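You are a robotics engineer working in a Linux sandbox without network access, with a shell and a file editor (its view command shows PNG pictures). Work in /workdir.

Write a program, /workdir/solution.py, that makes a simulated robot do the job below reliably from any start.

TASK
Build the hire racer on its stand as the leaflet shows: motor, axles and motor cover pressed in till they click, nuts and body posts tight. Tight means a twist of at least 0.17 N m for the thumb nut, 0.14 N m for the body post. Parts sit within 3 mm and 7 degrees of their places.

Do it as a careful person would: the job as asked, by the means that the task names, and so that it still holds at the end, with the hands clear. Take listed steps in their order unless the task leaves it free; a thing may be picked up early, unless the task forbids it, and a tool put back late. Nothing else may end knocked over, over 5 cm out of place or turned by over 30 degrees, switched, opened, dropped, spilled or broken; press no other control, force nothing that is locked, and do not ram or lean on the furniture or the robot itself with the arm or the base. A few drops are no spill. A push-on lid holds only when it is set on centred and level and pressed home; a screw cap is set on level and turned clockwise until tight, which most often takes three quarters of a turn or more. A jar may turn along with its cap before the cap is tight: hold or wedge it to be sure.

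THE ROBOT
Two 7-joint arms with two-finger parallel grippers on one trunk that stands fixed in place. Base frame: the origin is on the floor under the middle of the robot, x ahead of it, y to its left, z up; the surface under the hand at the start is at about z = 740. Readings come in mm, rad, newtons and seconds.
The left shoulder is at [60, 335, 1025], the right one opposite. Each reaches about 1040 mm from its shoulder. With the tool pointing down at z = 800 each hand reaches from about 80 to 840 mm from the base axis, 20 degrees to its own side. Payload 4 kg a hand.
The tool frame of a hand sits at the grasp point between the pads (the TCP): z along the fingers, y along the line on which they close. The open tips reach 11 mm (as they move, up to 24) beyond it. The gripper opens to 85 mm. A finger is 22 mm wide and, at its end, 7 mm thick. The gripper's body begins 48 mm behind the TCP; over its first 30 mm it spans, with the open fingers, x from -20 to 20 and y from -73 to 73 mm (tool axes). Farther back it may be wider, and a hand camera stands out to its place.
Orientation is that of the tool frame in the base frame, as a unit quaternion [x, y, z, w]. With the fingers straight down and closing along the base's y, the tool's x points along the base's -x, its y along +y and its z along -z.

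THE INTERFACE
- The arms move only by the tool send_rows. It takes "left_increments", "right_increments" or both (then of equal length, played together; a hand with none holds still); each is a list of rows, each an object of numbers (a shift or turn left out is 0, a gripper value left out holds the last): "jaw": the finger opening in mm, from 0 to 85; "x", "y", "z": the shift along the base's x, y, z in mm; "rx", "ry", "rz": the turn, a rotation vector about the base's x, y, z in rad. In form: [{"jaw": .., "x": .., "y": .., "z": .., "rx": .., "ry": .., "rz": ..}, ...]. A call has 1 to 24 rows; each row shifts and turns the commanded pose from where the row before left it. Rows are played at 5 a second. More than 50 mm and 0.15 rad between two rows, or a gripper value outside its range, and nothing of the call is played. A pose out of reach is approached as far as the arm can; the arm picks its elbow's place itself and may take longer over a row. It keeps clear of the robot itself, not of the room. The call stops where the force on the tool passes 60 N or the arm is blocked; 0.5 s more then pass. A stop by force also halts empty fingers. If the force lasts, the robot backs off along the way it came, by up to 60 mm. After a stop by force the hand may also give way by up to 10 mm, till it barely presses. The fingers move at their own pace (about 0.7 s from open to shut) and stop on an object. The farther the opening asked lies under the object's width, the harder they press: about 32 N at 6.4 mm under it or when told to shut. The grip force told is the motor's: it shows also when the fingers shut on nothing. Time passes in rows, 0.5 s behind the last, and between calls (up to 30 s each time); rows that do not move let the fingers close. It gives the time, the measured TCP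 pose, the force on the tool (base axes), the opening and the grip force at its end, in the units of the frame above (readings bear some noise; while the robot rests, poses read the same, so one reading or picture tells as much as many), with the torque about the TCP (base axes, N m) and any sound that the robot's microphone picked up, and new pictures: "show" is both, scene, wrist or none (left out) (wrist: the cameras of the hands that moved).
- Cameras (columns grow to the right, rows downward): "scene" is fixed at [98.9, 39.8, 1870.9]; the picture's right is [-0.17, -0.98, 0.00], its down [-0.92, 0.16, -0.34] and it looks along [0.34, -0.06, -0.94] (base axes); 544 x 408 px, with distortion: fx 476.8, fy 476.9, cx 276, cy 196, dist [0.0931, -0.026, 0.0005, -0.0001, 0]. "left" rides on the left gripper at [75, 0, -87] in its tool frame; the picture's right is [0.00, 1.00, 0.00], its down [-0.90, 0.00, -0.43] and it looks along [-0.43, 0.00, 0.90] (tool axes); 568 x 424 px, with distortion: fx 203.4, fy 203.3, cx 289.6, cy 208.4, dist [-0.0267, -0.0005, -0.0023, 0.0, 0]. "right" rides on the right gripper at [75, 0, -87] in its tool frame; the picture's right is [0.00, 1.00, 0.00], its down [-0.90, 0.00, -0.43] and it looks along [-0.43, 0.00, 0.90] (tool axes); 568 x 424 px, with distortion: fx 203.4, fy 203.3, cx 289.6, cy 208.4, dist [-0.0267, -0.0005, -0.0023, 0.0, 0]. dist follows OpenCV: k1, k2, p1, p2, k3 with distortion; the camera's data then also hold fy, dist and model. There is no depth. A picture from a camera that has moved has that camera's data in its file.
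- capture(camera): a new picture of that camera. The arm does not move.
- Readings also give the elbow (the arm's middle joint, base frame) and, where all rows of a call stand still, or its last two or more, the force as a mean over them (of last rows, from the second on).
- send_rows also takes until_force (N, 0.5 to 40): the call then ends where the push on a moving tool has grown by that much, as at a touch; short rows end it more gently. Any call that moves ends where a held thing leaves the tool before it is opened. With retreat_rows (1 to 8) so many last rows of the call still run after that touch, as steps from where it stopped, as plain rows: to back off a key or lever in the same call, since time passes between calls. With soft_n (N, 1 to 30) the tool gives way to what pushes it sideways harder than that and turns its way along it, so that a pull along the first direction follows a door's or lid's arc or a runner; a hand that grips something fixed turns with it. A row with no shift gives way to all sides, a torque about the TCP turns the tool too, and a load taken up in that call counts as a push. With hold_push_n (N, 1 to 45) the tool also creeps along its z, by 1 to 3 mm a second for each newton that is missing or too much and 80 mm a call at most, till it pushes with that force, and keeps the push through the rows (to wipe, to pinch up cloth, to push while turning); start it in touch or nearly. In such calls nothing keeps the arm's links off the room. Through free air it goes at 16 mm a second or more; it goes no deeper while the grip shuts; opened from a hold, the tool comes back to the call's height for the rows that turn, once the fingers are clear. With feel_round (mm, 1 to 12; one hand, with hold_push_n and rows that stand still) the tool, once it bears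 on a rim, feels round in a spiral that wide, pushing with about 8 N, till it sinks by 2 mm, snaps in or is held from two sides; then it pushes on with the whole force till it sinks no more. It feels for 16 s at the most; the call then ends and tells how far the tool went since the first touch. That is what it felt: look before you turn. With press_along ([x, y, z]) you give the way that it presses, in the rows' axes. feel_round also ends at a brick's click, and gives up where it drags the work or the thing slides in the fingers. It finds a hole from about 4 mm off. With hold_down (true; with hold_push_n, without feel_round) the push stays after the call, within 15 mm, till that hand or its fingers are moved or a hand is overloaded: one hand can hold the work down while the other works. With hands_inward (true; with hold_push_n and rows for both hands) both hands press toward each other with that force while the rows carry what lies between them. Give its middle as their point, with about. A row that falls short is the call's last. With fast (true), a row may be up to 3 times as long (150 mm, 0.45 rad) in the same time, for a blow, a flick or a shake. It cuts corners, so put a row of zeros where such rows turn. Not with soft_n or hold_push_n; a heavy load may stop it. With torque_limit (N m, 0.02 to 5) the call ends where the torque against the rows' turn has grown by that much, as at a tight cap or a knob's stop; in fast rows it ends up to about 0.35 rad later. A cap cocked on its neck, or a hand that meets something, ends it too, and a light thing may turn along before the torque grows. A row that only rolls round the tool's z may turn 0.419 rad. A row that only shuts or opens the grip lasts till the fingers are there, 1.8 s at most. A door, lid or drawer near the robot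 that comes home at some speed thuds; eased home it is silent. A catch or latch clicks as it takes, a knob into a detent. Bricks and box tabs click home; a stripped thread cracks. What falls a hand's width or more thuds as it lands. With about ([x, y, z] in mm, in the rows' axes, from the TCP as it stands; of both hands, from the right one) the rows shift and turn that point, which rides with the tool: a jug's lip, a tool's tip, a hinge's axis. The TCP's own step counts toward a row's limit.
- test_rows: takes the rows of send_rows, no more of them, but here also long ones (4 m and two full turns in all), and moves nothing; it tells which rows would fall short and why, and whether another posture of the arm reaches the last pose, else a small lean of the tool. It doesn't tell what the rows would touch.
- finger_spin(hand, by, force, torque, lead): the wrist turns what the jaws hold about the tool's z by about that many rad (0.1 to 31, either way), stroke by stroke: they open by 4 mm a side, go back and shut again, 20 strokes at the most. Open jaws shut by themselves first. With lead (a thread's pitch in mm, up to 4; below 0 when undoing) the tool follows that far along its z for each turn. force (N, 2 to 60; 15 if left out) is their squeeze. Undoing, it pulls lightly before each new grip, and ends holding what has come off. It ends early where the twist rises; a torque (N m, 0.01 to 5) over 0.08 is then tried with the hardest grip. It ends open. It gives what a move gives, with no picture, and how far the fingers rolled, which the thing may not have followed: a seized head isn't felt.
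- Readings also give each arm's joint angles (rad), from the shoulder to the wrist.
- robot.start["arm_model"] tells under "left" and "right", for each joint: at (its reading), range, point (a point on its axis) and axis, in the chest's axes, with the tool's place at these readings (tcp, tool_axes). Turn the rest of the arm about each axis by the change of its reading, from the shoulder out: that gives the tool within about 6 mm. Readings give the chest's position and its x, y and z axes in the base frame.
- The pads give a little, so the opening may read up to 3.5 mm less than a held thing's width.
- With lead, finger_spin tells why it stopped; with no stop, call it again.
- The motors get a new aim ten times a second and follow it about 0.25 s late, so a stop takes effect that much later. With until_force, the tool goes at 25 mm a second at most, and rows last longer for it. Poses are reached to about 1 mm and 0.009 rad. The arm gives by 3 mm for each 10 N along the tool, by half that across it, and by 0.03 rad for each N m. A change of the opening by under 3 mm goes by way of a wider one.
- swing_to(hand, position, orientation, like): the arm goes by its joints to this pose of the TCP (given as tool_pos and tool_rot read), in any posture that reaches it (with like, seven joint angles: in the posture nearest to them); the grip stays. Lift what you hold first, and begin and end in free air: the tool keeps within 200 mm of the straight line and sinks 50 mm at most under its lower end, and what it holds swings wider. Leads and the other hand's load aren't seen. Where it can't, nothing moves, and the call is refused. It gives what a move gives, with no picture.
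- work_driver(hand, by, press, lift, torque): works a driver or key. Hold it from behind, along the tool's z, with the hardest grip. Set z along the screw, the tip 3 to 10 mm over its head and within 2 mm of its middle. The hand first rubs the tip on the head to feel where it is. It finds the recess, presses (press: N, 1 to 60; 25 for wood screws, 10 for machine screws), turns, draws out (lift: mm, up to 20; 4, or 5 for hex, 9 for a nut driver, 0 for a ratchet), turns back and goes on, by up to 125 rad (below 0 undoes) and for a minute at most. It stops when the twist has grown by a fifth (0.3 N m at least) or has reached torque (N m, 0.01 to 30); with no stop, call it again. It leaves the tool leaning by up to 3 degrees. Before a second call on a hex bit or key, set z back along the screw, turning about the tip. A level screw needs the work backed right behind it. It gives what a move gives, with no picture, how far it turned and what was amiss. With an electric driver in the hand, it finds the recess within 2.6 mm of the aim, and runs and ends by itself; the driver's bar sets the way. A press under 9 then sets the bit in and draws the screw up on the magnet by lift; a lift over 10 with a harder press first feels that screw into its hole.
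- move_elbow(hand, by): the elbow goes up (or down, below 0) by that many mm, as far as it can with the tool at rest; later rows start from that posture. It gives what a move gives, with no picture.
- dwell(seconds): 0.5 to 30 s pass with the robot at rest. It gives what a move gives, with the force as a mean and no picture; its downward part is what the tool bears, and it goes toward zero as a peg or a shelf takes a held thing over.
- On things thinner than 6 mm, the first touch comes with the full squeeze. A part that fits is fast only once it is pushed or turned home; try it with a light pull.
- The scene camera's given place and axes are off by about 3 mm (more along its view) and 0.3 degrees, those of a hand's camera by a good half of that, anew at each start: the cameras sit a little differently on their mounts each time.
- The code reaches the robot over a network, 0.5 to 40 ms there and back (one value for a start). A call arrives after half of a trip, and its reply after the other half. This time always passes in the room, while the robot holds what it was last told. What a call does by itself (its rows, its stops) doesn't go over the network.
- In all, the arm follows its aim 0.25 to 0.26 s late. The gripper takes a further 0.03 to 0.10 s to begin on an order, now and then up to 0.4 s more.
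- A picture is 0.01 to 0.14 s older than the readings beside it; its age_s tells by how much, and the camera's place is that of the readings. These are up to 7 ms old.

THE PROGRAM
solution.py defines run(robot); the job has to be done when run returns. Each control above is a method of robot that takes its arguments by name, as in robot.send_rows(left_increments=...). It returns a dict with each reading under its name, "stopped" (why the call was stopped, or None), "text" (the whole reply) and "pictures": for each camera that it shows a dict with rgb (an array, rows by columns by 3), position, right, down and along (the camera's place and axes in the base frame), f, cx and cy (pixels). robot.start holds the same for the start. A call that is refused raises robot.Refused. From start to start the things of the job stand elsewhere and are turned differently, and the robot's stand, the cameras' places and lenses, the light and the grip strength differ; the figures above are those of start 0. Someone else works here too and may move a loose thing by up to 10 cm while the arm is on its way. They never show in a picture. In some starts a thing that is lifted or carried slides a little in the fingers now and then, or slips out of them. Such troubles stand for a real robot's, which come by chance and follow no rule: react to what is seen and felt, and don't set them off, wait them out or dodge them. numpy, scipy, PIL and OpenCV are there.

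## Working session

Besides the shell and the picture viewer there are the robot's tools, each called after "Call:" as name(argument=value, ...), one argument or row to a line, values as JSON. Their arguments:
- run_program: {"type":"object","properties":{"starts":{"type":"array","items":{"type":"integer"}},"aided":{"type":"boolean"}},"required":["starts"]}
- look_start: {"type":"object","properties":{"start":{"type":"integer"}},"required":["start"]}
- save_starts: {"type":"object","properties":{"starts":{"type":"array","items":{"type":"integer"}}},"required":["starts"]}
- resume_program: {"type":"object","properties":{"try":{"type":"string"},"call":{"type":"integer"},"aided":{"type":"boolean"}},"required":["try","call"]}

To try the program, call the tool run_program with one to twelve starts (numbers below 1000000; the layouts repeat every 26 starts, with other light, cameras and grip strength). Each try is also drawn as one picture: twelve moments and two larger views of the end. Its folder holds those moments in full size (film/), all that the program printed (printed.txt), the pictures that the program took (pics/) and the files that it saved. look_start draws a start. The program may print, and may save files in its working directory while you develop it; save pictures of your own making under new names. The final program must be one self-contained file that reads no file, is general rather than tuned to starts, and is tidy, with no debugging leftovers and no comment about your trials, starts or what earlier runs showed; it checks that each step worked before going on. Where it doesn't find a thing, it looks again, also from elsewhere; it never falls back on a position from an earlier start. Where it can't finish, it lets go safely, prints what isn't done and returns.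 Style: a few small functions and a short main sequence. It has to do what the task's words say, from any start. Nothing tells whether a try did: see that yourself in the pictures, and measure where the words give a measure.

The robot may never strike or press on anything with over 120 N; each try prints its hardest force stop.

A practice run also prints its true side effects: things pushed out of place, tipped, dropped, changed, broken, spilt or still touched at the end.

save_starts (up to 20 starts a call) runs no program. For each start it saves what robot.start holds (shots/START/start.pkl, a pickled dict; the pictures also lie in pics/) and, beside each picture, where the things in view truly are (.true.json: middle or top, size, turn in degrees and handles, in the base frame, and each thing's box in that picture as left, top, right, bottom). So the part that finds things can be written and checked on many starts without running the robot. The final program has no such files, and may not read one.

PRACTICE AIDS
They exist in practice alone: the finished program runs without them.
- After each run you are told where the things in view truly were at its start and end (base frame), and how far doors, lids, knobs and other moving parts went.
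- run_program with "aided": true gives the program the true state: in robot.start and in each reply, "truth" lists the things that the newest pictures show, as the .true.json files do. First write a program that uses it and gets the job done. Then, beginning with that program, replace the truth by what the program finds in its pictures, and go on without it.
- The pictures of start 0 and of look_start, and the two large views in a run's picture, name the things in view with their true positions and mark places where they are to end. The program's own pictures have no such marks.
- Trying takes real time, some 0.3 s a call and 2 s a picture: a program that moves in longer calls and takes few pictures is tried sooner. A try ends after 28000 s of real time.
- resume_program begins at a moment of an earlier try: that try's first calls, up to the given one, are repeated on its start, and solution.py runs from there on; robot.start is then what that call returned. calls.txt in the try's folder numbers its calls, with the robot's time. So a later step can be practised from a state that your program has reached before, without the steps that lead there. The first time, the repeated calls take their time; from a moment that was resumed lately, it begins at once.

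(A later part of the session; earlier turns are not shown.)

Call:
run_program(
  starts=[0,1,2,3,4,5,6,7,8,9,10,11],
  aided=true,
)

```text
start 0: the program ran to its end; ended at 10 s after 12 calls; force stops 0; side effects: none; picture: runs/009_start0/film.png
truly, at the start (base frame, mm): short battery middle [374.0, 379.0, 752.0], turned -146.0 degrees; steering servo middle [465.0, 302.0, 756.0], turned -95.0 degrees; speed controller middle [594.0, 160.0, 750.0], turned -120.0 degrees; radio receiver middle [493.0, 382.0, 748.0], turned 56.0 degrees; lap transponder middle [552.0, 327.0, 747.0], turned -158.0 degrees; battery brace middle [458.0, 121.0, 747.0], turned 93.0 degrees; foam bumper middle [765.0, 287.0, 750.0], turned 112.0 degrees; aerial tube middle [617.0, -264.0, 803.0], turned -95.0 degrees; electric motor middle [441.0, -309.0, 758.0], turned -68.0 degrees; rear axle middle [442.0, -436.0, 768.0], turned -70.0 degrees; front axle middle [396.0, -85.0, 766.0], turned -5.0 degrees; motor cover middle [776.0, -408.0, 748.0], turned -103.0 degrees; thumb nut middle [641.0, -60.0, 747.0], turned 57.0 degrees; thumb nut middle [363.0, -264.0, 747.0], turned -59.0 degrees; body post middle [419.0, -532.0, 771.0], turned -1.0 degrees; body post middle [645.0, -191.0, 771.0], turned 74.0 degrees
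truly, at the end (base frame, mm): short battery middle [374.0, 379.0, 752.0], turned -146.0 degrees; steering servo middle [465.0, 302.0, 756.0], turned -95.0 degrees; speed controller middle [594.0, 160.0, 750.0], turned -120.0 degrees; radio receiver middle [493.0, 382.0, 748.0], turned 56.0 degrees; lap transponder middle [552.0, 327.0, 747.0], turned -158.0 degrees; battery brace middle [458.0, 121.0, 747.0], turned 93.0 degrees; foam bumper middle [765.0, 287.0, 750.0], turned 112.0 degrees; aerial tube middle [617.0, -264.0, 803.0], turned -95.0 degrees; electric motor middle [441.0, -309.0, 758.0], turned -68.0 degrees; rear axle middle [442.0, -436.0, 768.0], turned -70.0 degrees; front axle middle [396.0, -85.0, 766.0], turned -5.0 degrees; motor cover middle [776.0, -408.0, 748.0], turned -103.0 degrees; thumb nut middle [641.0, -60.0, 747.0], turned 57.0 degrees; thumb nut middle [363.0, -264.0, 747.0], turned -59.0 degrees; body post middle [419.0, -532.0, 771.0], turned -1.0 degrees; body post middle [645.0, -191.0, 771.0], turned 74.0 degrees
 t=1.6 l p=[399.5, 149.3, 1039.2] F=[0.7, -0.9, 0.6] M=[-0.02, -0.03, -0.03] w=85.2 g=0.0 q7=2.445 
 t=1.6 r p=[402.6, -149.3, 1039.7] F=[0.5, 0.3, -0.3] M=[-0.01, 0.0, -0.02] w=85.1 g=0.2 q7=2.224 
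 t=4.5 l p=[400.9, 419.8, 1041.0] F=[0.2, -0.3, -0.8] M=[0.0, -0.02, -0.01] w=85.2 g=0.1 q7=3.061 
 t=4.5 r p=[396.8, -422.2, 1039.8] F=[-0.3, -0.2, 1.4] M=[-0.03, -0.01, -0.01] w=85.1 g=0.0 q7=3.039 
 t=7.0 l p=[669.9, 421.9, 1038.4] F=[-0.2, -0.2, 0.3] M=[0.02, 0.0, 0.01] w=85.2 g=0.1 q7=2.964 
 t=7.0 r p=[672.0, -416.6, 1040.5] F=[-0.6, 0.4, -0.8] M=[0.01, 0.03, -0.01] w=85.1 g=0.0 q7=2.941 
 t=9.4 l p=[668.7, 150.1, 1042.0] F=[-0.4, -0.5, 0.3] M=[0.0, -0.03, 0.0] w=85.2 g=0.0 q7=2.595 
 t=9.4 r p=[667.7, -151.6, 1041.4] F=[0.0, 0.5, 0.8] M=[-0.02, 0.01, -0.03] w=85.1 g=0.1 q7=2.562

start 1: the program ran to its end; ended at 9 s after 12 calls; force stops 0; side effects: none; picture: runs/009_start1/film.png
truly, at the start (base frame, mm): short battery middle [588.0, 302.0, 752.0], turned -152.0 degrees; steering servo middle [443.0, 416.0, 756.0], turned -141.0 degrees; speed controller middle [388.0, 310.0, 750.0], turned 30.0 degrees; radio receiver middle [563.0, 477.0, 748.0], turned -171.0 degrees; lap transponder middle [389.0, 429.0, 747.0], turned 98.0 degrees; battery brace middle [433.0, 191.0, 747.0], turned 33.0 degrees; foam bumper middle [780.0, 404.0, 750.0], turned 162.0 degrees; aerial tube middle [650.0, -184.0, 803.0], turned -91.0 degrees; electric motor middle [454.0, -208.0, 758.0], turned -88.0 degrees; rear axle middle [479.0, -371.0, 768.0], turned -113.0 degrees; front axle middle [417.0, 24.0, 766.0], turned -13.0 degrees; motor cover middle [562.0, -172.0, 748.0], turned 12.0 degrees; thumb nut middle [675.0, -114.0, 747.0], turned -124.0 degrees; thumb nut middle [839.0, -180.0, 747.0], turned -94.0 degrees; body post middle [755.0, -158.0, 771.0], turned -22.0 degrees; body post middle [656.0, -382.0, 771.0], turned -171.0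 degrees
truly, at the end (base frame, mm): short battery middle [588.0, 302.0, 752.0], turned -152.0 degrees; steering servo middle [443.0, 416.0, 756.0], turned -141.0 degrees; speed controller middle [388.0, 310.0, 750.0], turned 30.0 degrees; radio receiver middle [563.0, 477.0, 748.0], turned -171.0 degrees; lap transponder middle [389.0, 429.0, 747.0], turned 98.0 degrees; battery brace middle [433.0, 191.0, 747.0], turned 33.0 degrees; foam bumper middle [780.0, 404.0, 750.0], turned 162.0 degrees; aerial tube middle [650.0, -184.0, 803.0], turned -91.0 degrees; electric motor middle [454.0, -208.0, 758.0], turned -88.0 degrees; rear axle middle [479.0, -371.0, 768.0], turned -113.0 degrees; front axle middle [417.0, 24.0, 766.0], turned -13.0 degrees; motor cover middle [562.0, -172.0, 748.0], turned 12.0 degrees; thumb nut middle [675.0, -114.0, 747.0], turned -124.0 degrees; thumb nut middle [839.0, -180.0, 747.0], turned -94.0 degrees; body post middle [755.0, -158.0, 771.0], turned -22.0 degrees; body post middle [656.0, -382.0, 771.0], turned -171.0 degrees
 t=1.8 l p=[398.9, 150.2, 1037.4] F=[-1.1, 0.4, 0.1] M=[0.0, 0.04, 0.02] w=85.2 g=0.1 q7=2.185 
 t=1.8 r p=[400.6, -150.1, 1040.3] F=[-0.3, 0.4, 1.0] M=[-0.03, 0.01, 0.0] w=85.1 g=0.1 q7=2.342 
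 t=4.2 l p=[401.7, 417.4, 1040.5] F=[0.4, -0.3, 1.1] M=[-0.03, -0.01, 0.03] w=85.2 g=0.0 q7=2.878 
 t=4.2 r p=[400.7, -421.5, 1040.0] F=[-0.4, 0.0, -0.5] M=[0.0, 0.04, -0.04] w=85.1 g=0.1 q7=3.063 
 t=6.5 l p=[667.8, 422.0, 1042.5] F=[-0.3, 0.1, 0.0] M=[0.05, 0.0, -0.03] w=85.2 g=0.1 q7=2.92 
 t=6.5 r p=[669.1, -418.8, 1041.2] F=[0.1, 0.2, -0.1] M=[0.0, -0.05, 0.01] w=85.1 g=0.0 q7=2.964 
 t=8.9 l p=[670.3, 150.4, 1037.0] F=[-0.7, 0.0, 0.0] M=[-0.01, 0.02, 0.01] w=85.2 g=0.0 q7=2.552 
 t=8.9 r p=[669.7, -149.8, 1039.6] F=[-0.1, 0.2, 0.5] M=[0.02, 0.0, 0.03] w=85.1 g=0.0 q7=2.587

start 2: the program ran to its end; ended at 9 s after 12 calls; force stops 0; side effects: none; picture: runs/009_start2/film.png
truly, at the start (base frame, mm): short battery middle [330.0, 174.0, 752.0], turned -74.0 degrees; steering servo middle [384.0, 446.0, 756.0], turned 138.0 degrees; speed controller middle [598.0, 182.0, 750.0], turned -87.0 degrees; radio receiver middle [326.0, 371.0, 748.0], turned 154.0 degrees; lap transponder middle [334.0, 297.0, 747.0], turned 12.0 degrees; battery brace middle [431.0, 279.0, 747.0], turned 4.0 degrees; foam bumper middle [484.0, 551.0, 750.0], turned 146.0 degrees; aerial tube middle [568.0, -177.0, 803.0], turned -92.0 degrees; electric motor middle [305.0, -188.0, 758.0], turned -77.0 degrees; rear axle middle [401.0, -347.0, 768.0], turned -95.0 degrees; front axle middle [307.0, -25.0, 766.0], turned -10.0 degrees; motor cover middle [434.0, -209.0, 748.0], turned 103.0 degrees; thumb nut middle [706.0, -372.0, 747.0], turned 172.0 degrees; thumb nut middle [415.0, -455.0, 747.0], turned 53.0 degrees; body post middle [332.0, -269.0, 771.0], turned 28.0 degrees; body post middle [717.0, -255.0, 771.0], turned 177.0 degrees
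truly, at the end (base frame, mm): short battery middle [330.0, 174.0, 752.0], turned -74.0 degrees; steering servo middle [384.0, 446.0, 756.0], turned 138.0 degrees; speed controller middle [598.0, 182.0, 750.0], turned -87.0 degrees; radio receiver middle [326.0, 371.0, 748.0], turned 154.0 degrees; lap transponder middle [334.0, 297.0, 747.0], turned 12.0 degrees; battery brace middle [431.0, 279.0, 747.0], turned 4.0 degrees; foam bumper middle [484.0, 551.0, 750.0], turned 146.0 degrees; aerial tube middle [568.0, -177.0, 803.0], turned -92.0 degrees; electric motor middle [305.0, -188.0, 758.0], turned -77.0 degrees; rear axle middle [401.0, -347.0, 768.0], turned -95.0 degrees; front axle middle [307.0, -25.0, 766.0], turned -10.0 degrees; motor cover middle [434.0, -209.0, 748.0], turned 103.0 degrees; thumb nut middle [706.0, -372.0, 747.0], turned 172.0 degrees; thumb nut middle [415.0, -455.0, 747.0], turned 53.0 degrees; body post middle [332.0, -269.0, 771.0], turned 28.0 degrees; body post middle [717.0, -255.0, 771.0], turned 177.0 degrees
 t=1.6 l p=[400.0, 149.6, 1041.2] F=[0.8, -0.3, -0.2] M=[0.01, 0.0, 0.02] w=85.1 g=0.0 q7=2.433 
 t=1.6 r p=[400.0, -149.5, 1041.2] F=[-0.4, 0.0, -0.5] M=[0.01, -0.01, 0.02] w=84.9 g=0.0 q7=2.173 
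 t=4.5 l p=[398.8, 420.0, 1039.6] F=[-0.6, 0.1, 0.2] M=[-0.02, 0.01, -0.04] w=85.1 g=0.1 q7=3.065 
 t=4.5 r p=[397.5, -420.2, 1039.9] F=[-0.2, -0.1, 0.2] M=[0.0, 0.02, -0.01] w=84.9 g=0.1 q7=2.834 
 t=7.0 l p=[671.4, 420.2, 1038.5] F=[0.5, -0.5, -0.5] M=[0.01, -0.01, 0.01] w=85.1 g=0.1 q7=2.964 
 t=7.0 r p=[672.2, -420.0, 1037.4] F=[-0.5, 0.5, 0.1] M=[0.0, -0.05, 0.0] w=84.9 g=0.0 q7=2.916 
 t=9.4 l p=[669.1, 147.1, 1041.8] F=[1.3, 0.1, 0.1] M=[0.0, 0.01, 0.02] w=85.1 g=0.2 q7=2.59 
 t=9.4 r p=[668.6, -150.5, 1042.4] F=[0.1, 0.1, 0.2] M=[-0.01, -0.01, -0.01] w=84.9 g=0.0 q7=2.543

start 3: the program ran to its end; ended at 9 s after 12 calls; force stops 0; side effects: none; picture: runs/009_start3/film.png
truly, at the start (base frame, mm): short battery middle [637.0, 373.0, 752.0], turned 40.0 degrees; steering servo middle [489.0, 260.0, 756.0], turned 159.0 degrees; speed controller middle [420.0, 423.0, 750.0], turned -55.0 degrees; radio receiver middle [845.0, 290.0, 748.0], turned 50.0 degrees; lap transponder middle [576.0, 268.0, 747.0], turned 171.0 degrees; battery brace middle [445.0, 127.0, 747.0], turned 19.0 degrees; foam bumper middle [669.0, 134.0, 750.0], turned 92.0 degrees; aerial tube middle [679.0, -210.0, 803.0], turned -104.0 degrees; electric motor middle [458.0, -230.0, 758.0], turned -64.0 degrees; rear axle middle [479.0, -335.0, 768.0], turned -96.0 degrees; front axle middle [432.0, -27.0, 766.0], turned -16.0 degrees; motor cover middle [667.0, -57.0, 748.0], turned 53.0 degrees; thumb nut middle [762.0, -408.0, 747.0], turned -138.0 degrees; thumb nut middle [546.0, -218.0, 747.0], turned 58.0 degrees; body post middle [671.0, -158.0, 771.0], turned 55.0 degrees; body post middle [623.0, -163.0, 771.0], turned 73.0 degrees
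truly, at the end (base frame, mm): short battery middle [637.0, 373.0, 752.0], turned 40.0 degrees; steering servo middle [489.0, 260.0, 756.0], turned 159.0 degrees; speed controller middle [420.0, 423.0, 750.0], turned -55.0 degrees; radio receiver middle [845.0, 290.0, 748.0], turned 50.0 degrees; lap transponder middle [576.0, 268.0, 747.0], turned 171.0 degrees; battery brace middle [445.0, 127.0, 747.0], turned 19.0 degrees; foam bumper middle [669.0, 134.0, 750.0], turned 92.0 degrees; aerial tube middle [679.0, -210.0, 803.0], turned -104.0 degrees; electric motor middle [458.0, -230.0, 758.0], turned -64.0 degrees; rear axle middle [479.0, -335.0, 768.0], turned -96.0 degrees; front axle middle [432.0, -27.0, 766.0], turned -16.0 degrees; motor cover middle [667.0, -57.0, 748.0], turned 53.0 degrees; thumb nut middle [762.0, -408.0, 747.0], turned -138.0 degrees; thumb nut middle [546.0, -218.0, 747.0], turned 58.0 degrees; body post middle [671.0, -158.0, 771.0], turned 55.0 degrees; body post middle [623.0, -163.0, 771.0], turned 73.0 degrees
 t=1.4 l p=[400.0, 149.0, 1041.2] F=[0.7, 0.0, 0.2] M=[0.03, 0.01, 0.02] w=85.2 g=0.2 q7=2.456 
 t=1.4 r p=[398.1, -149.1, 1040.4] F=[1.0, -0.3, 0.5] M=[-0.01, 0.03, -0.01] w=85.0 g=0.0 q7=2.34 
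 t=4.3 l p=[400.8, 417.3, 1036.9] F=[0.4, 0.2, -0.8] M=[0.0, 0.01, 0.0] w=85.2 g=0.0 q7=3.061 
 t=4.3 r p=[399.3, -421.0, 1040.4] F=[0.3, 0.1, -0.8] M=[0.03, -0.01, 0.01] w=85.0 g=0.0 q7=3.063 
 t=6.9 l p=[667.9, 428.9, 1044.5] F=[0.4, -0.2, -0.1] M=[0.01, -0.01, -0.01] w=85.2 g=0.1 q7=2.99 
 t=6.9 r p=[675.6, -420.1, 1036.3] F=[-0.4, -0.6, -0.6] M=[0.0, -0.03, -0.03] w=85.0 g=0.1 q7=2.971 
 t=9.3 l p=[671.9, 145.7, 1039.7] F=[0.0, 0.2, -0.2] M=[0.02, -0.01, 0.01] w=85.2 g=0.0 q7=2.594 
 t=9.3 r p=[666.6, -148.6, 1042.1] F=[-0.7, 0.2, 0.1] M=[0.02, -0.01, -0.03] w=85.0 g=0.0 q7=2.585

start 4: the program ran to its end; ended at 9 s after 12 calls; force stops 0; side effects: none; picture: runs/009_start4/film.png
truly, at the start (base frame, mm): short battery middle [514.0, 417.0, 752.0], turned 21.0 degrees; steering servo middle [658.0, 497.0, 756.0], turned -90.0 degrees; speed controller middle [450.0, 311.0, 750.0], turned -103.0 degrees; radio receiver middle [657.0, 251.0, 748.0], turned -10.0 degrees; lap transponder middle [366.0, 198.0, 747.0], turned 13.0 degrees; battery brace middle [435.0, 198.0, 747.0], turned 101.0 degrees; foam bumper middle [810.0, 364.0, 750.0], turned -24.0 degrees; aerial tube middle [673.0, -235.0, 803.0], turned -95.0 degrees; electric motor middle [455.0, -246.0, 758.0], turned -121.0 degrees; rear axle middle [508.0, -336.0, 768.0], turned -90.0 degrees; front axle middle [448.0, -2.0, 766.0], turned 0.0 degrees; motor cover middle [652.0, -21.0, 748.0], turned -174.0 degrees; thumb nut middle [433.0, -150.0, 747.0], turned -103.0 degrees; thumb nut middle [743.0, -345.0, 747.0], turned -138.0 degrees; body post middle [631.0, -442.0, 771.0], turned -25.0 degrees; body post middle [645.0, -162.0, 771.0], turned 78.0 degrees
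truly, at the end (base frame, mm): short battery middle [514.0, 417.0, 752.0], turned 21.0 degrees; steering servo middle [658.0, 497.0, 756.0], turned -90.0 degrees; speed controller middle [450.0, 311.0, 750.0], turned -103.0 degrees; radio receiver middle [657.0, 251.0, 748.0], turned -10.0 degrees; lap transponder middle [366.0, 198.0, 747.0], turned 13.0 degrees; battery brace middle [435.0, 198.0, 747.0], turned 101.0 degrees; foam bumper middle [810.0, 364.0, 750.0], turned -24.0 degrees; aerial tube middle [673.0, -235.0, 803.0], turned -95.0 degrees; electric motor middle [455.0, -246.0, 758.0], turned -121.0 degrees; rear axle middle [508.0, -336.0, 768.0], turned -90.0 degrees; front axle middle [448.0, -2.0, 766.0], turned 0.0 degrees; motor cover middle [652.0, -21.0, 748.0], turned -174.0 degrees; thumb nut middle [433.0, -150.0, 747.0], turned -103.0 degrees; thumb nut middle [743.0, -345.0, 747.0], turned -138.0 degrees; body post middle [631.0, -442.0, 771.0], turned -25.0 degrees; body post middle [645.0, -162.0, 771.0], turned 78.0 degrees
 t=1.8 l p=[399.7, 147.9, 1042.6] F=[0.1, -0.3, -0.2] M=[-0.01, 0.0, 0.02] w=85.2 g=0.1 q7=2.147 
 t=1.8 r p=[399.5, -149.5, 1040.9] F=[0.5, -0.7, -0.1] M=[-0.01, 0.01, 0.01] w=85.3 g=0.1 q7=2.295 
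 t=4.3 l p=[401.1, 420.8, 1037.0] F=[-0.4, 0.3, 0.4] M=[-0.02, -0.03, -0.01] w=85.2 g=0.0 q7=2.81 
 t=4.3 r p=[400.9, -421.5, 1038.8] F=[0.1, -0.5, 0.5] M=[0.0, 0.01, 0.01] w=85.3 g=0.1 q7=3.061 
 t=6.6 l p=[670.2, 423.3, 1040.9] F=[0.5, -0.4, -0.3] M=[-0.01, 0.02, 0.01] w=85.2 g=0.1 q7=2.901 
 t=6.6 r p=[669.4, -418.8, 1039.2] F=[0.0, 0.0, 0.2] M=[0.0, 0.0, 0.01] w=85.3 g=0.1 q7=2.955 
 t=9.1 l p=[669.2, 147.7, 1040.0] F=[-1.1, 0.5, -0.5] M=[0.02, 0.01, 0.0] w=85.2 g=0.0 q7=2.543 
 t=9.1 r p=[668.5, -150.5, 1040.9] F=[-0.4, -0.2, -0.3] M=[0.0, 0.04, 0.01] w=85.3 g=0.1 q7=2.594

start 5: the program ran to its end; ended at 10 s after 12 calls; force stops 0; side effects: none; picture: runs/009_start5/film.png
truly, at the start (base frame, mm): short battery middle [520.0, 295.0, 752.0], turned 20.0 degrees; steering servo middle [418.0, 85.0, 756.0], turned 76.0 degrees; speed controller middle [643.0, 478.0, 750.0], turned -16.0 degrees; radio receiver middle [759.0, 186.0, 748.0], turned -100.0 degrees; lap transponder middle [583.0, 278.0, 747.0], turned 83.0 degrees; battery brace middle [481.0, 120.0, 747.0], turned -101.0 degrees; foam bumper middle [629.0, 167.0, 750.0], turned -171.0 degrees; aerial tube middle [675.0, -287.0, 803.0], turned -89.0 degrees; electric motor middle [577.0, -280.0, 758.0], turned -67.0 degrees; rear axle middle [507.0, -430.0, 768.0], turned -95.0 degrees; front axle middle [450.0, -200.0, 766.0], turned 2.0 degrees; motor cover middle [688.0, -162.0, 748.0], turned -134.0 degrees; thumb nut middle [782.0, -490.0, 747.0], turned -57.0 degrees; thumb nut middle [511.0, -558.0, 747.0], turned 177.0 degrees; body post middle [587.0, -357.0, 771.0], turned 46.0 degrees; body post middle [490.0, -331.0, 771.0], turned 178.0 degrees
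truly, at the end (base frame, mm): short battery middle [520.0, 295.0, 752.0], turned 20.0 degrees; steering servo middle [418.0, 85.0, 756.0], turned 76.0 degrees; speed controller middle [643.0, 478.0, 750.0], turned -16.0 degrees; radio receiver middle [759.0, 186.0, 748.0], turned -100.0 degrees; lap transponder middle [583.0, 278.0, 747.0], turned 83.0 degrees; battery brace middle [481.0, 120.0, 747.0], turned -101.0 degrees; foam bumper middle [629.0, 167.0, 750.0], turned -171.0 degrees; aerial tube middle [675.0, -287.0, 803.0], turned -89.0 degrees; electric motor middle [577.0, -280.0, 758.0], turned -67.0 degrees; rear axle middle [507.0, -430.0, 768.0], turned -95.0 degrees; front axle middle [450.0, -200.0, 766.0], turned 2.0 degrees; motor cover middle [688.0, -162.0, 748.0], turned -134.0 degrees; thumb nut middle [782.0, -490.0, 747.0], turned -57.0 degrees; thumb nut middle [511.0, -558.0, 747.0], turned 177.0 degrees; body post middle [587.0, -357.0, 771.0], turned 46.0 degrees; body post middle [490.0, -331.0, 771.0], turned 178.0 degrees
 t=2.0 l p=[397.1, 148.6, 1038.8] F=[0.2, -0.3, -0.4] M=[0.01, -0.02, 0.0] w=85.3 g=0.1 q7=2.398 
 t=2.0 r p=[396.8, -149.3, 1041.1] F=[-0.8, 0.0, -0.3] M=[0.04, 0.03, -0.04] w=84.8 g=0.0 q7=2.016 
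 t=4.8 l p=[401.6, 420.9, 1041.4] F=[-0.6, 0.2, 0.6] M=[-0.01, 0.03, 0.02] w=85.3 g=0.2 q7=3.061 
 t=4.8 r p=[401.8, -419.9, 1040.1] F=[0.4, -0.5, 0.0] M=[-0.01, -0.01, 0.02] w=84.8 g=0.1 q7=2.52 
 t=7.1 l p=[666.6, 422.3, 1041.1] F=[-0.4, -0.3, -0.4] M=[0.0, 0.01, -0.03] w=85.3 g=0.1 q7=2.965 
 t=7.1 r p=[673.6, -422.4, 1039.5] F=[0.9, 0.8, 0.5] M=[-0.04, -0.02, -0.04] w=84.8 g=0.2 q7=2.855 
 t=9.9 l p=[674.7, 150.2, 1039.0] F=[0.5, -0.7, -1.3] M=[0.03, 0.0, 0.0] w=85.3 g=0.1 q7=2.611 right hand out of reach, approached as far as the arm can: row 7 (row 7: joint 1 at its end (1 is at the shoulder); short by 35.0 mm and 0.0 rad)
 t=9.9 r p=[668.2, -181.4, 1037.9] F=[0.1, -0.2, 0.6] M=[0.01, -0.05, 0.02] w=84.8 g=0.1 q7=2.435 right hand out of reach, approached as far as the arm can: row 7 (row 7: joint 1 at its end (1 is at the shoulder); short by 35.0 mm and 0.0 rad)

start 6: the program ran to its end; ended at 10 s after 12 calls; force stops 0; side effects: none; picture: runs/009_start6/film.png
truly, at the start (base frame, mm): short battery middle [475.0, 320.0, 752.0], turned 50.0 degrees; steering servo middle [625.0, 215.0, 756.0], turned -103.0 degrees; speed controller middle [520.0, 419.0, 750.0], turned 37.0 degrees; radio receiver middle [785.0, 189.0, 748.0], turned 160.0 degrees; lap transponder middle [381.0, 362.0, 747.0], turned 109.0 degrees; battery brace middle [440.0, 183.0, 747.0], turned -59.0 degrees; foam bumper middle [791.0, 316.0, 750.0], turned 9.0 degrees; aerial tube middle [721.0, -248.0, 803.0], turned -87.0 degrees; electric motor middle [473.0, -268.0, 758.0], turned -93.0 degrees; rear axle middle [476.0, -399.0, 768.0], turned -94.0 degrees; front axle middle [435.0, -14.0, 766.0], turned 12.0 degrees; motor cover middle [639.0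, -211.0, 748.0], turned -84.0 degrees; thumb nut middle [445.0, -193.0, 747.0], turned 125.0 degrees; thumb nut middle [704.0, -470.0, 747.0], turned 145.0 degrees; body post middle [667.0, -47.0, 771.0], turned 64.0 degrees; body post middle [539.0, -277.0, 771.0], turned 23.0 degrees
truly, at the end (base frame, mm): short battery middle [475.0, 320.0, 752.0], turned 50.0 degrees; steering servo middle [625.0, 215.0, 756.0], turned -103.0 degrees; speed controller middle [520.0, 419.0, 750.0], turned 37.0 degrees; radio receiver middle [785.0, 189.0, 748.0], turned 160.0 degrees; battery brace middle [440.0, 183.0, 747.0], turned -59.0 degrees; foam bumper middle [791.0, 316.0, 750.0], turned 9.0 degrees; aerial tube middle [721.0, -248.0, 803.0], turned -87.0 degrees; electric motor middle [473.0, -268.0, 758.0], turned -93.0 degrees; rear axle middle [476.0, -399.0, 768.0], turned -94.0 degrees; front axle middle [435.0, -14.0, 766.0], turned 12.0 degrees; motor cover middle [639.0, -211.0, 748.0], turned -84.0 degrees; thumb nut middle [445.0, -193.0, 747.0], turned 125.0 degrees; thumb nut middle [704.0, -470.0, 747.0], turned 145.0 degrees; body post middle [667.0, -47.0, 771.0], turned 64.0 degrees; body post middle [539.0, -277.0, 771.0], turned 23.0 degrees; hire racer leaflet middle [873.0, -81.0, 873.0], turned -88.0 degrees
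 t=1.8 l p=[402.0, 150.9, 1039.9] F=[-0.2, 0.4, 0.5] M=[0.01, -0.01, 0.04] w=85.1 g=0.0 q7=2.41 
 t=1.8 r p=[402.3, -149.9, 1040.8] F=[-0.9, 0.8, 0.8] M=[-0.03, -0.01, 0.01] w=84.9 g=0.1 q7=2.107 
 t=4.8 l p=[397.2, 419.4, 1040.0] F=[0.0, -0.2, 0.3] M=[0.02, -0.02, -0.01] w=85.1 g=0.0 q7=3.058 
 t=4.8 r p=[398.2, -418.7, 1040.6] F=[0.3, -0.6, -0.4] M=[0.01, -0.01, 0.01] w=84.9 g=0.2 q7=2.747 
 t=7.2 l p=[670.6, 419.8, 1041.2] F=[0.0, 0.2, -0.9] M=[0.01, 0.01, -0.01] w=85.1 g=0.1 q7=2.96 
 t=7.2 r p=[669.7, -420.6, 1038.4] F=[0.8, -0.1, 0.2] M=[0.0, 0.01, -0.03] w=84.9 g=0.0 q7=2.896 
 t=9.9 l p=[670.3, 149.2, 1039.4] F=[-0.1, -0.7, 0.4] M=[0.02, -0.01, -0.01] w=85.1 g=0.1 q7=2.594 
 t=9.9 r p=[671.5, -150.7, 1038.6] F=[0.3, 1.2, 0.4] M=[0.0, 0.01, -0.01] w=84.9 g=0.2 q7=2.546

start 7: the program ran to its end; ended at 9 s after 12 calls; force stops 0; side effects: none; picture: runs/009_start7/film.png
truly, at the start (base frame, mm): short battery middle [811.0, 187.0, 752.0], turned -170.0 degrees; steering servo middle [644.0, 192.0, 756.0], turned -18.0 degrees; speed controller middle [444.0, 85.0, 750.0], turned 4.0 degrees; radio receiver middle [551.0, 255.0, 748.0], turned -151.0 degrees; lap transponder middle [723.0, 15.0, 747.0], turned -12.0 degrees; battery brace middle [379.0, 146.0, 747.0], turned 75.0 degrees; foam bumper middle [498.0, 381.0, 750.0], turned -34.0 degrees; aerial tube middle [668.0, -334.0, 803.0], turned -93.0 degrees; electric motor middle [523.0, -342.0, 758.0], turned -61.0 degrees; rear axle middle [495.0, -436.0, 768.0], turned -93.0 degrees; front axle middle [392.0, -168.0, 766.0], turned -1.0 degrees; motor cover middle [494.0, -217.0, 748.0], turned 0.0 degrees; thumb nut middle [770.0, -376.0, 747.0], turned -87.0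 degrees; thumb nut middle [732.0, -84.0, 747.0], turned 126.0 degrees; body post middle [690.0, -217.0, 771.0], turned 9.0 degrees; body post middle [753.0, -434.0, 771.0], turned -105.0 degrees
truly, at the end (base frame, mm): short battery middle [811.0, 187.0, 752.0], turned -170.0 degrees; steering servo middle [644.0, 192.0, 756.0], turned -18.0 degrees; speed controller middle [444.0, 85.0, 750.0], turned 4.0 degrees; radio receiver middle [551.0, 255.0, 748.0], turned -151.0 degrees; lap transponder middle [723.0, 15.0, 747.0], turned -12.0 degrees; battery brace middle [379.0, 146.0, 747.0], turned 75.0 degrees; foam bumper middle [498.0, 381.0, 750.0], turned -34.0 degrees; aerial tube middle [668.0, -334.0, 803.0], turned -93.0 degrees; electric motor middle [523.0, -342.0, 758.0], turned -61.0 degrees; rear axle middle [495.0, -436.0, 768.0], turned -93.0 degrees; front axle middle [392.0, -168.0, 766.0], turned -1.0 degrees; motor cover middle [494.0, -217.0, 748.0], turned 0.0 degrees; thumb nut middle [770.0, -376.0, 747.0], turned -87.0 degrees; thumb nut middle [732.0, -84.0, 747.0], turned 126.0 degrees; body post middle [690.0, -217.0, 771.0], turned 9.0 degrees; body post middle [753.0, -434.0, 771.0], turned -105.0 degrees
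 t=1.5 l p=[400.9, 150.3, 1039.0] F=[-0.3, -0.6, 1.8] M=[-0.04, 0.0, 0.02] w=85.4 g=0.0 q7=2.293 
 t=1.5 r p=[399.5, -151.5, 1038.5] F=[-0.8, 0.7, 0.2] M=[0.02, -0.02, -0.02] w=85.1 g=0.1 q7=2.124 
 t=3.9 l p=[399.9, 419.8, 1040.3] F=[0.1, 0.6, 0.4] M=[-0.04, 0.0, 0.0] w=85.4 g=0.1 q7=3.061 
 t=3.9 r p=[402.3, -421.9, 1042.1] F=[-0.3, -0.8, 0.0] M=[-0.02, -0.01, -0.02] w=85.1 g=0.1 q7=2.786 
 t=6.4 l p=[672.7, 420.4, 1042.0] F=[-0.3, -0.3, 0.2] M=[0.03, 0.03, -0.01] w=85.4 g=0.0 q7=2.974 
 t=6.4 r p=[668.7, -417.5, 1041.5] F=[0.1, -0.1, 0.6] M=[-0.01, -0.02, 0.0] w=85.1 g=0.0 q7=2.894 
 t=8.9 l p=[667.4, 147.6, 1039.9] F=[0.7, 0.5, -0.1] M=[0.01, 0.0, -0.01] w=85.4 g=0.0 q7=2.583 
 t=8.9 r p=[668.6, -148.9, 1037.4] F=[1.1, -0.3, -0.6] M=[-0.02, 0.01, 0.0] w=85.1 g=0.1 q7=2.531

start 8: the program ran to its end; ended at 9 s after 12 calls; force stops 0; side effects: none; picture: runs/009_start8/film.png
truly, at the start (base frame, mm): short battery middle [681.0, 261.0, 752.0], turned -13.0 degrees; steering servo middle [553.0, 421.0, 756.0], turned -109.0 degrees; speed controller middle [603.0, 257.0, 750.0], turned -86.0 degrees; radio receiver middle [596.0, 473.0, 748.0], turned -3.0 degrees; lap transponder middle [676.0, 92.0, 747.0], turned -128.0 degrees; battery brace middle [514.0, 199.0, 747.0], turned -168.0 degrees; foam bumper middle [742.0, 413.0, 750.0], turned -14.0 degrees; aerial tube middle [618.0, -209.0, 803.0], turned -89.0 degrees; electric motor middle [489.0, -256.0, 758.0], turned -78.0 degrees; rear axle middle [462.0, -394.0, 768.0], turned -80.0 degrees; front axle middle [402.0, -76.0, 766.0], turned 1.0 degrees; motor cover middle [697.0, -9.0, 748.0], turned 175.0 degrees; thumb nut middle [682.0, -273.0, 747.0], turned 27.0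 degrees; thumb nut middle [758.0, -303.0, 747.0], turned 102.0 degrees; body post middle [708.0, -100.0, 771.0], turned -82.0 degrees; body post middle [607.0, -320.0, 779.0], turned 82.0 degrees
truly, at the end (base frame, mm): short battery middle [681.0, 261.0, 752.0], turned -13.0 degrees; steering servo middle [553.0, 421.0, 756.0], turned -109.0 degrees; speed controller middle [603.0, 257.0, 750.0], turned -86.0 degrees; radio receiver middle [596.0, 473.0, 748.0], turned -3.0 degrees; lap transponder middle [676.0, 92.0, 747.0], turned -128.0 degrees; battery brace middle [514.0, 199.0, 747.0], turned -168.0 degrees; foam bumper middle [742.0, 413.0, 750.0], turned -14.0 degrees; aerial tube middle [618.0, -209.0, 803.0], turned -89.0 degrees; electric motor middle [489.0, -256.0, 758.0], turned -78.0 degrees; rear axle middle [462.0, -394.0, 768.0], turned -80.0 degrees; front axle middle [402.0, -76.0, 766.0], turned 1.0 degrees; motor cover middle [697.0, -9.0, 748.0], turned 175.0 degrees; thumb nut middle [682.0, -273.0, 747.0], turned 27.0 degrees; thumb nut middle [758.0, -303.0, 747.0], turned 102.0 degrees; body post middle [708.0, -100.0, 771.0], turned -82.0 degrees; body post middle [607.0, -320.0, 779.0], turned 82.0 degrees
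 t=1.4 l p=[400.8, 148.9, 1040.8] F=[-0.3, -1.3, 0.8] M=[-0.04, 0.0, -0.01] w=85.1 g=0.0 q7=2.433 
 t=1.4 r p=[399.9, -149.0, 1037.4] F=[0.6, -0.2, 0.2] M=[0.01, 0.02, 0.03] w=85.3 g=0.1 q7=2.327 
 t=4.3 l p=[401.7, 423.2, 1039.0] F=[0.0, 0.7, 0.1] M=[-0.01, 0.02, -0.02] w=85.1 g=0.1 q7=3.061 
 t=4.3 r p=[402.2, -420.2, 1043.3] F=[0.6, 0.8, -0.7] M=[0.01, -0.03, -0.04] w=85.3 g=0.1 q7=3.06 
 t=6.6 l p=[670.0, 415.6, 1038.5] F=[0.3, 0.3, -0.1] M=[-0.02, 0.0, 0.02] w=85.1 g=0.0 q7=2.948 
 t=6.6 r p=[667.3, -419.5, 1043.9] F=[0.2, -0.7, 0.0] M=[0.02, 0.0, 0.03] w=85.3 g=0.0 q7=2.965 
 t=8.8 l p=[668.6, 152.0, 1039.8] F=[0.5, -0.3, -0.4] M=[0.03, 0.03, -0.02] w=85.1 g=0.1 q7=2.59 
 t=8.8 r p=[668.8, -151.2, 1036.6] F=[0.4, -0.1, -0.2] M=[0.01, -0.01, 0.0] w=85.3 g=0.2 q7=2.592

start 9: the program ran to its end; ended at 9 s after 12 calls; force stops 0; side effects: none; picture: runs/009_start9/film.png
truly, at the start (base frame, mm): short battery middle [698.0, 9.0, 752.0], turned 153.0 degrees; steering servo middle [585.0, 209.0, 756.0], turned 15.0 degrees; speed controller middle [582.0, 313.0, 750.0], turned 147.0 degrees; radio receiver middle [435.0, 301.0, 748.0], turned -99.0 degrees; lap transponder middle [535.0, 247.0, 747.0], turned 81.0 degrees; battery brace middle [532.0, 125.0, 747.0], turned -23.0 degrees; foam bumper middle [759.0, 223.0, 750.0], turned 113.0 degrees; aerial tube middle [657.0, -381.0, 803.0], turned -83.0 degrees; electric motor middle [470.0, -366.0, 758.0], turned -77.0 degrees; rear axle middle [511.0, -477.0, 768.0], turned -88.0 degrees; front axle middle [401.0, -214.0, 766.0], turned 2.0 degrees; motor cover middle [787.0, -529.0, 748.0], turned 114.0 degrees; thumb nut middle [473.0, -204.0, 747.0], turned 165.0 degrees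; thumb nut middle [562.0, -570.0, 747.0], turned -24.0 degrees; body post middle [673.0, -297.0, 771.0], turned 90.0 degrees; body post middle [712.0, -179.0, 771.0], turned 112.0 degrees
truly, at the end (base frame, mm): short battery middle [698.0, 9.0, 752.0], turned 153.0 degrees; steering servo middle [585.0, 209.0, 756.0], turned 15.0 degrees; speed controller middle [582.0, 313.0, 750.0], turned 147.0 degrees; radio receiver middle [435.0, 301.0, 748.0], turned -99.0 degrees; lap transponder middle [535.0, 247.0, 747.0], turned 81.0 degrees; battery brace middle [532.0, 125.0, 747.0], turned -23.0 degrees; foam bumper middle [759.0, 223.0, 750.0], turned 113.0 degrees; aerial tube middle [657.0, -381.0, 803.0], turned -83.0 degrees; electric motor middle [470.0, -366.0, 758.0], turned -77.0 degrees; rear axle middle [511.0, -477.0, 768.0], turned -88.0 degrees; front axle middle [401.0, -214.0, 766.0], turned 2.0 degrees; motor cover middle [787.0, -529.0, 748.0], turned 114.0 degrees; thumb nut middle [473.0, -204.0, 747.0], turned 165.0 degrees; thumb nut middle [562.0, -570.0, 747.0], turned -24.0 degrees; body post middle [673.0, -297.0, 771.0], turned 90.0 degrees; body post middle [712.0, -179.0, 771.0], turned 112.0 degrees
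 t=1.8 l p=[398.7, 148.6, 1040.8] F=[0.5, -0.5, -0.8] M=[0.04, 0.0, -0.03] w=85.3 g=0.1 q7=2.361 
 t=1.8 r p=[399.3, -150.1, 1040.3] F=[0.3, 0.1, 0.0] M=[0.03, -0.03, 0.0] w=85.3 g=0.2 q7=2.131 
 t=4.5 l p=[400.9, 421.3, 1039.6] F=[-0.3, 0.2, 0.2] M=[-0.02, 0.01, 0.0] w=85.3 g=0.1 q7=3.063 
 t=4.5 r p=[401.7, -420.7, 1040.0] F=[0.7, -0.2, 0.5] M=[0.01, 0.03, 0.04] w=85.3 g=0.1 q7=2.82 
 t=6.9 l p=[667.8, 420.6, 1040.2] F=[-0.3, 0.8, 0.2] M=[-0.01, 0.0, 0.02] w=85.3 g=0.1 q7=2.958 
 t=6.9 r p=[667.6, -418.6, 1041.8] F=[0.1, 0.1, -1.3] M=[-0.01, 0.02, 0.03] w=85.3 g=0.0 q7=2.897 
 t=9.2 l p=[673.2, 149.4, 1040.3] F=[-0.1, -0.1, 0.3] M=[-0.01, -0.03, -0.03] w=85.3 g=0.1 q7=2.604 
 t=9.2 r p=[671.5, -150.2, 1038.0] F=[0.0, -0.3, 0.8] M=[0.0, 0.02, 0.02] w=85.3 g=0.1 q7=2.555

start 10: the program ran to its end; ended at 11 s after 12 calls; force stops 0; side effects: none; picture: runs/009_start10/film.png
truly, at the start (base frame, mm): short battery middle [549.0, 78.0, 752.0], turned -8.0 degrees; steering servo middle [596.0, 200.0, 756.0], turned -130.0 degrees; speed controller middle [420.0, 384.0, 750.0], turned 71.0 degrees; radio receiver middle [256.0, -22.0, 748.0], turned 134.0 degrees; lap transponder middle [378.0, 115.0, 747.0], turned 141.0 degrees; battery brace middle [338.0, -18.0, 747.0], turned -74.0 degrees; foam bumper middle [378.0, 234.0, 750.0], turned -150.0 degrees; aerial tube middle [509.0, -353.0, 803.0], turned -98.0 degrees; electric motor middle [334.0, -329.0, 758.0], turned -90.0 degrees; rear axle middle [330.0, -471.0, 768.0], turned -80.0 degrees; front axle middle [262.0, -195.0, 766.0], turned 0.0 degrees; motor cover middle [517.0, -140.0, 748.0], turned -93.0 degrees; thumb nut middle [599.0, -432.0, 747.0], turned -10.0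 degrees; thumb nut middle [540.0, -556.0, 747.0], turned -25.0 degrees; body post middle [520.0, -281.0, 771.0], turned -128.0 degrees; body post middle [399.0, -348.0, 771.0], turned 35.0 degrees
truly, at the end (base frame, mm): short battery middle [549.0, 78.0, 752.0], turned -8.0 degrees; steering servo middle [596.0, 200.0, 756.0], turned -130.0 degrees; speed controller middle [420.0, 384.0, 750.0], turned 71.0 degrees; battery brace middle [338.0, -18.0, 747.0], turned -74.0 degrees; foam bumper middle [378.0, 234.0, 750.0], turned -150.0 degrees; aerial tube middle [509.0, -353.0, 803.0], turned -98.0 degrees; electric motor middle [334.0, -329.0, 758.0], turned -90.0 degrees; rear axle middle [330.0, -471.0, 768.0], turned -80.0 degrees; front axle middle [262.0, -195.0, 766.0], turned 0.0 degrees; motor cover middle [517.0, -140.0, 748.0], turned -93.0 degrees; thumb nut middle [599.0, -432.0, 747.0], turned -10.0 degrees; thumb nut middle [540.0, -556.0, 747.0], turned -25.0 degrees; body post middle [520.0, -281.0, 771.0], turned -128.0 degrees; body post middle [399.0, -348.0, 771.0], turned 35.0 degrees; hire racer leaflet middle [695.0, -100.0, 873.0], turned -90.0 degrees; pan car chassis middle [420.0, -99.0, 794.0], turned -90.0 degrees
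 t=2.4 l p=[399.2, 149.3, 1039.6] F=[0.4, 0.8, -0.2] M=[0.0, 0.0, 0.01] w=85.1 g=0.0 q7=2.557 
 t=2.4 r p=[400.0, -150.0, 1040.4] F=[-0.4, 1.3, -0.9] M=[0.02, 0.0, 0.02] w=85.3 g=0.1 q7=-2.997 
 t=6.1 l p=[400.6, 421.7, 1040.5] F=[-0.3, 0.2, 0.3] M=[0.01, 0.0, 0.01] w=85.1 g=0.0 q7=3.063 
 t=6.1 r p=[399.5, -419.7, 1038.4] F=[1.0, -0.1, 0.3] M=[-0.01, 0.02, 0.03] w=85.3 g=0.1 q7=-2.377 
 t=8.6 l p=[670.2, 419.4, 1040.7] F=[0.1, 0.7, -0.5] M=[-0.02, -0.01, -0.02] w=85.1 g=0.1 q7=2.96 
 t=8.6 r p=[670.7, -420.0, 1040.4] F=[-0.4, 0.9, 0.1] M=[0.03, -0.02, 0.03] w=85.3 g=0.0 q7=-2.763 
 t=11.3 l p=[671.5, 148.7, 1039.0] F=[-0.3, -0.2, 0.2] M=[-0.04, 0.05, -0.02] w=85.1 g=0.2 q7=2.59 right hand out of reach, approached as far as the arm can: row 7 (row 7: joint 6, 7 at its end (1 is at the shoulder); short by 40.0 mm and 0.0 rad)
 t=11.3 r p=[667.5, -189.3, 1038.4] F=[-0.4, -0.2, -0.3] M=[0.0, 0.01, 0.0] w=85.3 g=0.1 q7=-3.065 right hand out of reach, approached as far as the arm can: row 7 (row 7: joint 6, 7 at its end (1 is at the shoulder); short by 40.0 mm and 0.0 rad)

start 11: the program ran to its end; ended at 9 s after 12 calls; force stops 0; side effects: none; picture: runs/009_start11/film.png
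truly, at the start (base frame, mm): short battery middle [739.0, 187.0, 752.0], turned -27.0 degrees; steering servo middle [629.0, 268.0, 756.0], turned -85.0 degrees; speed controller middle [423.0, 262.0, 750.0], turned 114.0 degrees; radio receiver middle [470.0, 345.0, 748.0], turned 59.0 degrees; lap transponder middle [389.0, 200.0, 747.0], turned 52.0 degrees; battery brace middle [487.0, 158.0, 747.0], turned 101.0 degrees; foam bumper middle [624.0, 452.0, 750.0], turned 3.0 degrees; aerial tube middle [702.0, -327.0, 803.0], turned -107.0 degrees; electric motor middle [488.0, -335.0, 758.0], turned -96.0 degrees; rear axle middle [509.0, -474.0, 768.0], turned -116.0 degrees; front axle middle [397.0, -66.0, 766.0], turned 6.0 degrees; motor cover middle [670.0, -34.0, 748.0], turned -138.0 degrees; thumb nut middle [396.0, -226.0, 747.0], turned 18.0 degrees; thumb nut middle [735.0, -135.0, 747.0], turned 92.0 degrees; body post middle [694.0, -390.0, 779.0], turned 68.0 degrees; body post middle [678.0, -250.0, 771.0], turned -47.0 degrees
truly, at the end (base frame, mm): short battery middle [739.0, 187.0, 752.0], turned -27.0 degrees; steering servo middle [629.0, 268.0, 756.0], turned -85.0 degrees; speed controller middle [423.0, 262.0, 750.0], turned 114.0 degrees; radio receiver middle [470.0, 345.0, 748.0], turned 59.0 degrees; lap transponder middle [389.0, 200.0, 747.0], turned 52.0 degrees; battery brace middle [487.0, 158.0, 747.0], turned 101.0 degrees; foam bumper middle [624.0, 452.0, 750.0], turned 3.0 degrees; aerial tube middle [702.0, -327.0, 803.0], turned -107.0 degrees; electric motor middle [488.0, -335.0, 758.0], turned -96.0 degrees; rear axle middle [509.0, -474.0, 768.0], turned -116.0 degrees; front axle middle [397.0, -66.0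, 766.0], turned 6.0 degrees; motor cover middle [670.0, -34.0, 748.0], turned -138.0 degrees; thumb nut middle [396.0, -226.0, 747.0], turned 18.0 degrees; thumb nut middle [735.0, -135.0, 747.0], turned 92.0 degrees; body post middle [694.0, -390.0, 779.0], turned 68.0 degrees; body post middle [678.0, -250.0, 771.0], turned -47.0 degrees
 t=1.5 l p=[399.4, 150.8, 1040.2] F=[0.4, 0.3, 0.0] M=[-0.01, 0.02, -0.05] w=85.1 g=0.1 q7=2.227 
 t=1.5 r p=[398.5, -148.9, 1039.8] F=[-0.3, -0.5, 0.2] M=[-0.04, -0.01, 0.0] w=85.2 g=0.0 q7=2.07 
 t=3.9 l p=[398.5, 420.9, 1038.7] F=[0.4, 0.2, 0.2] M=[0.0, 0.01, -0.01] w=85.1 g=0.1 q7=3.018 
 t=3.9 r p=[400.1, -420.4, 1038.5] F=[-0.7, -0.3, 0.5] M=[0.0, -0.04, 0.01] w=85.2 g=0.1 q7=2.672 
 t=6.5 l p=[671.8, 419.9, 1042.0] F=[0.0, -1.0, -0.3] M=[0.03, -0.01, -0.03] w=85.1 g=0.1 q7=2.953 
 t=6.5 r p=[670.3, -418.7, 1039.2] F=[-0.5, -0.9, 0.3] M=[-0.01, 0.01, 0.02] w=85.2 g=0.1 q7=2.878 
 t=8.7 l p=[669.3, 149.6, 1039.7] F=[-0.1, 0.1, 0.4] M=[0.0, -0.01, 0.0] w=85.1 g=0.0 q7=2.583 
 t=8.7 r p=[669.6, -150.9, 1040.4] F=[-0.2, -0.2, -0.4] M=[0.0, 0.03, 0.02] w=85.2 g=0.1 q7=2.524
```

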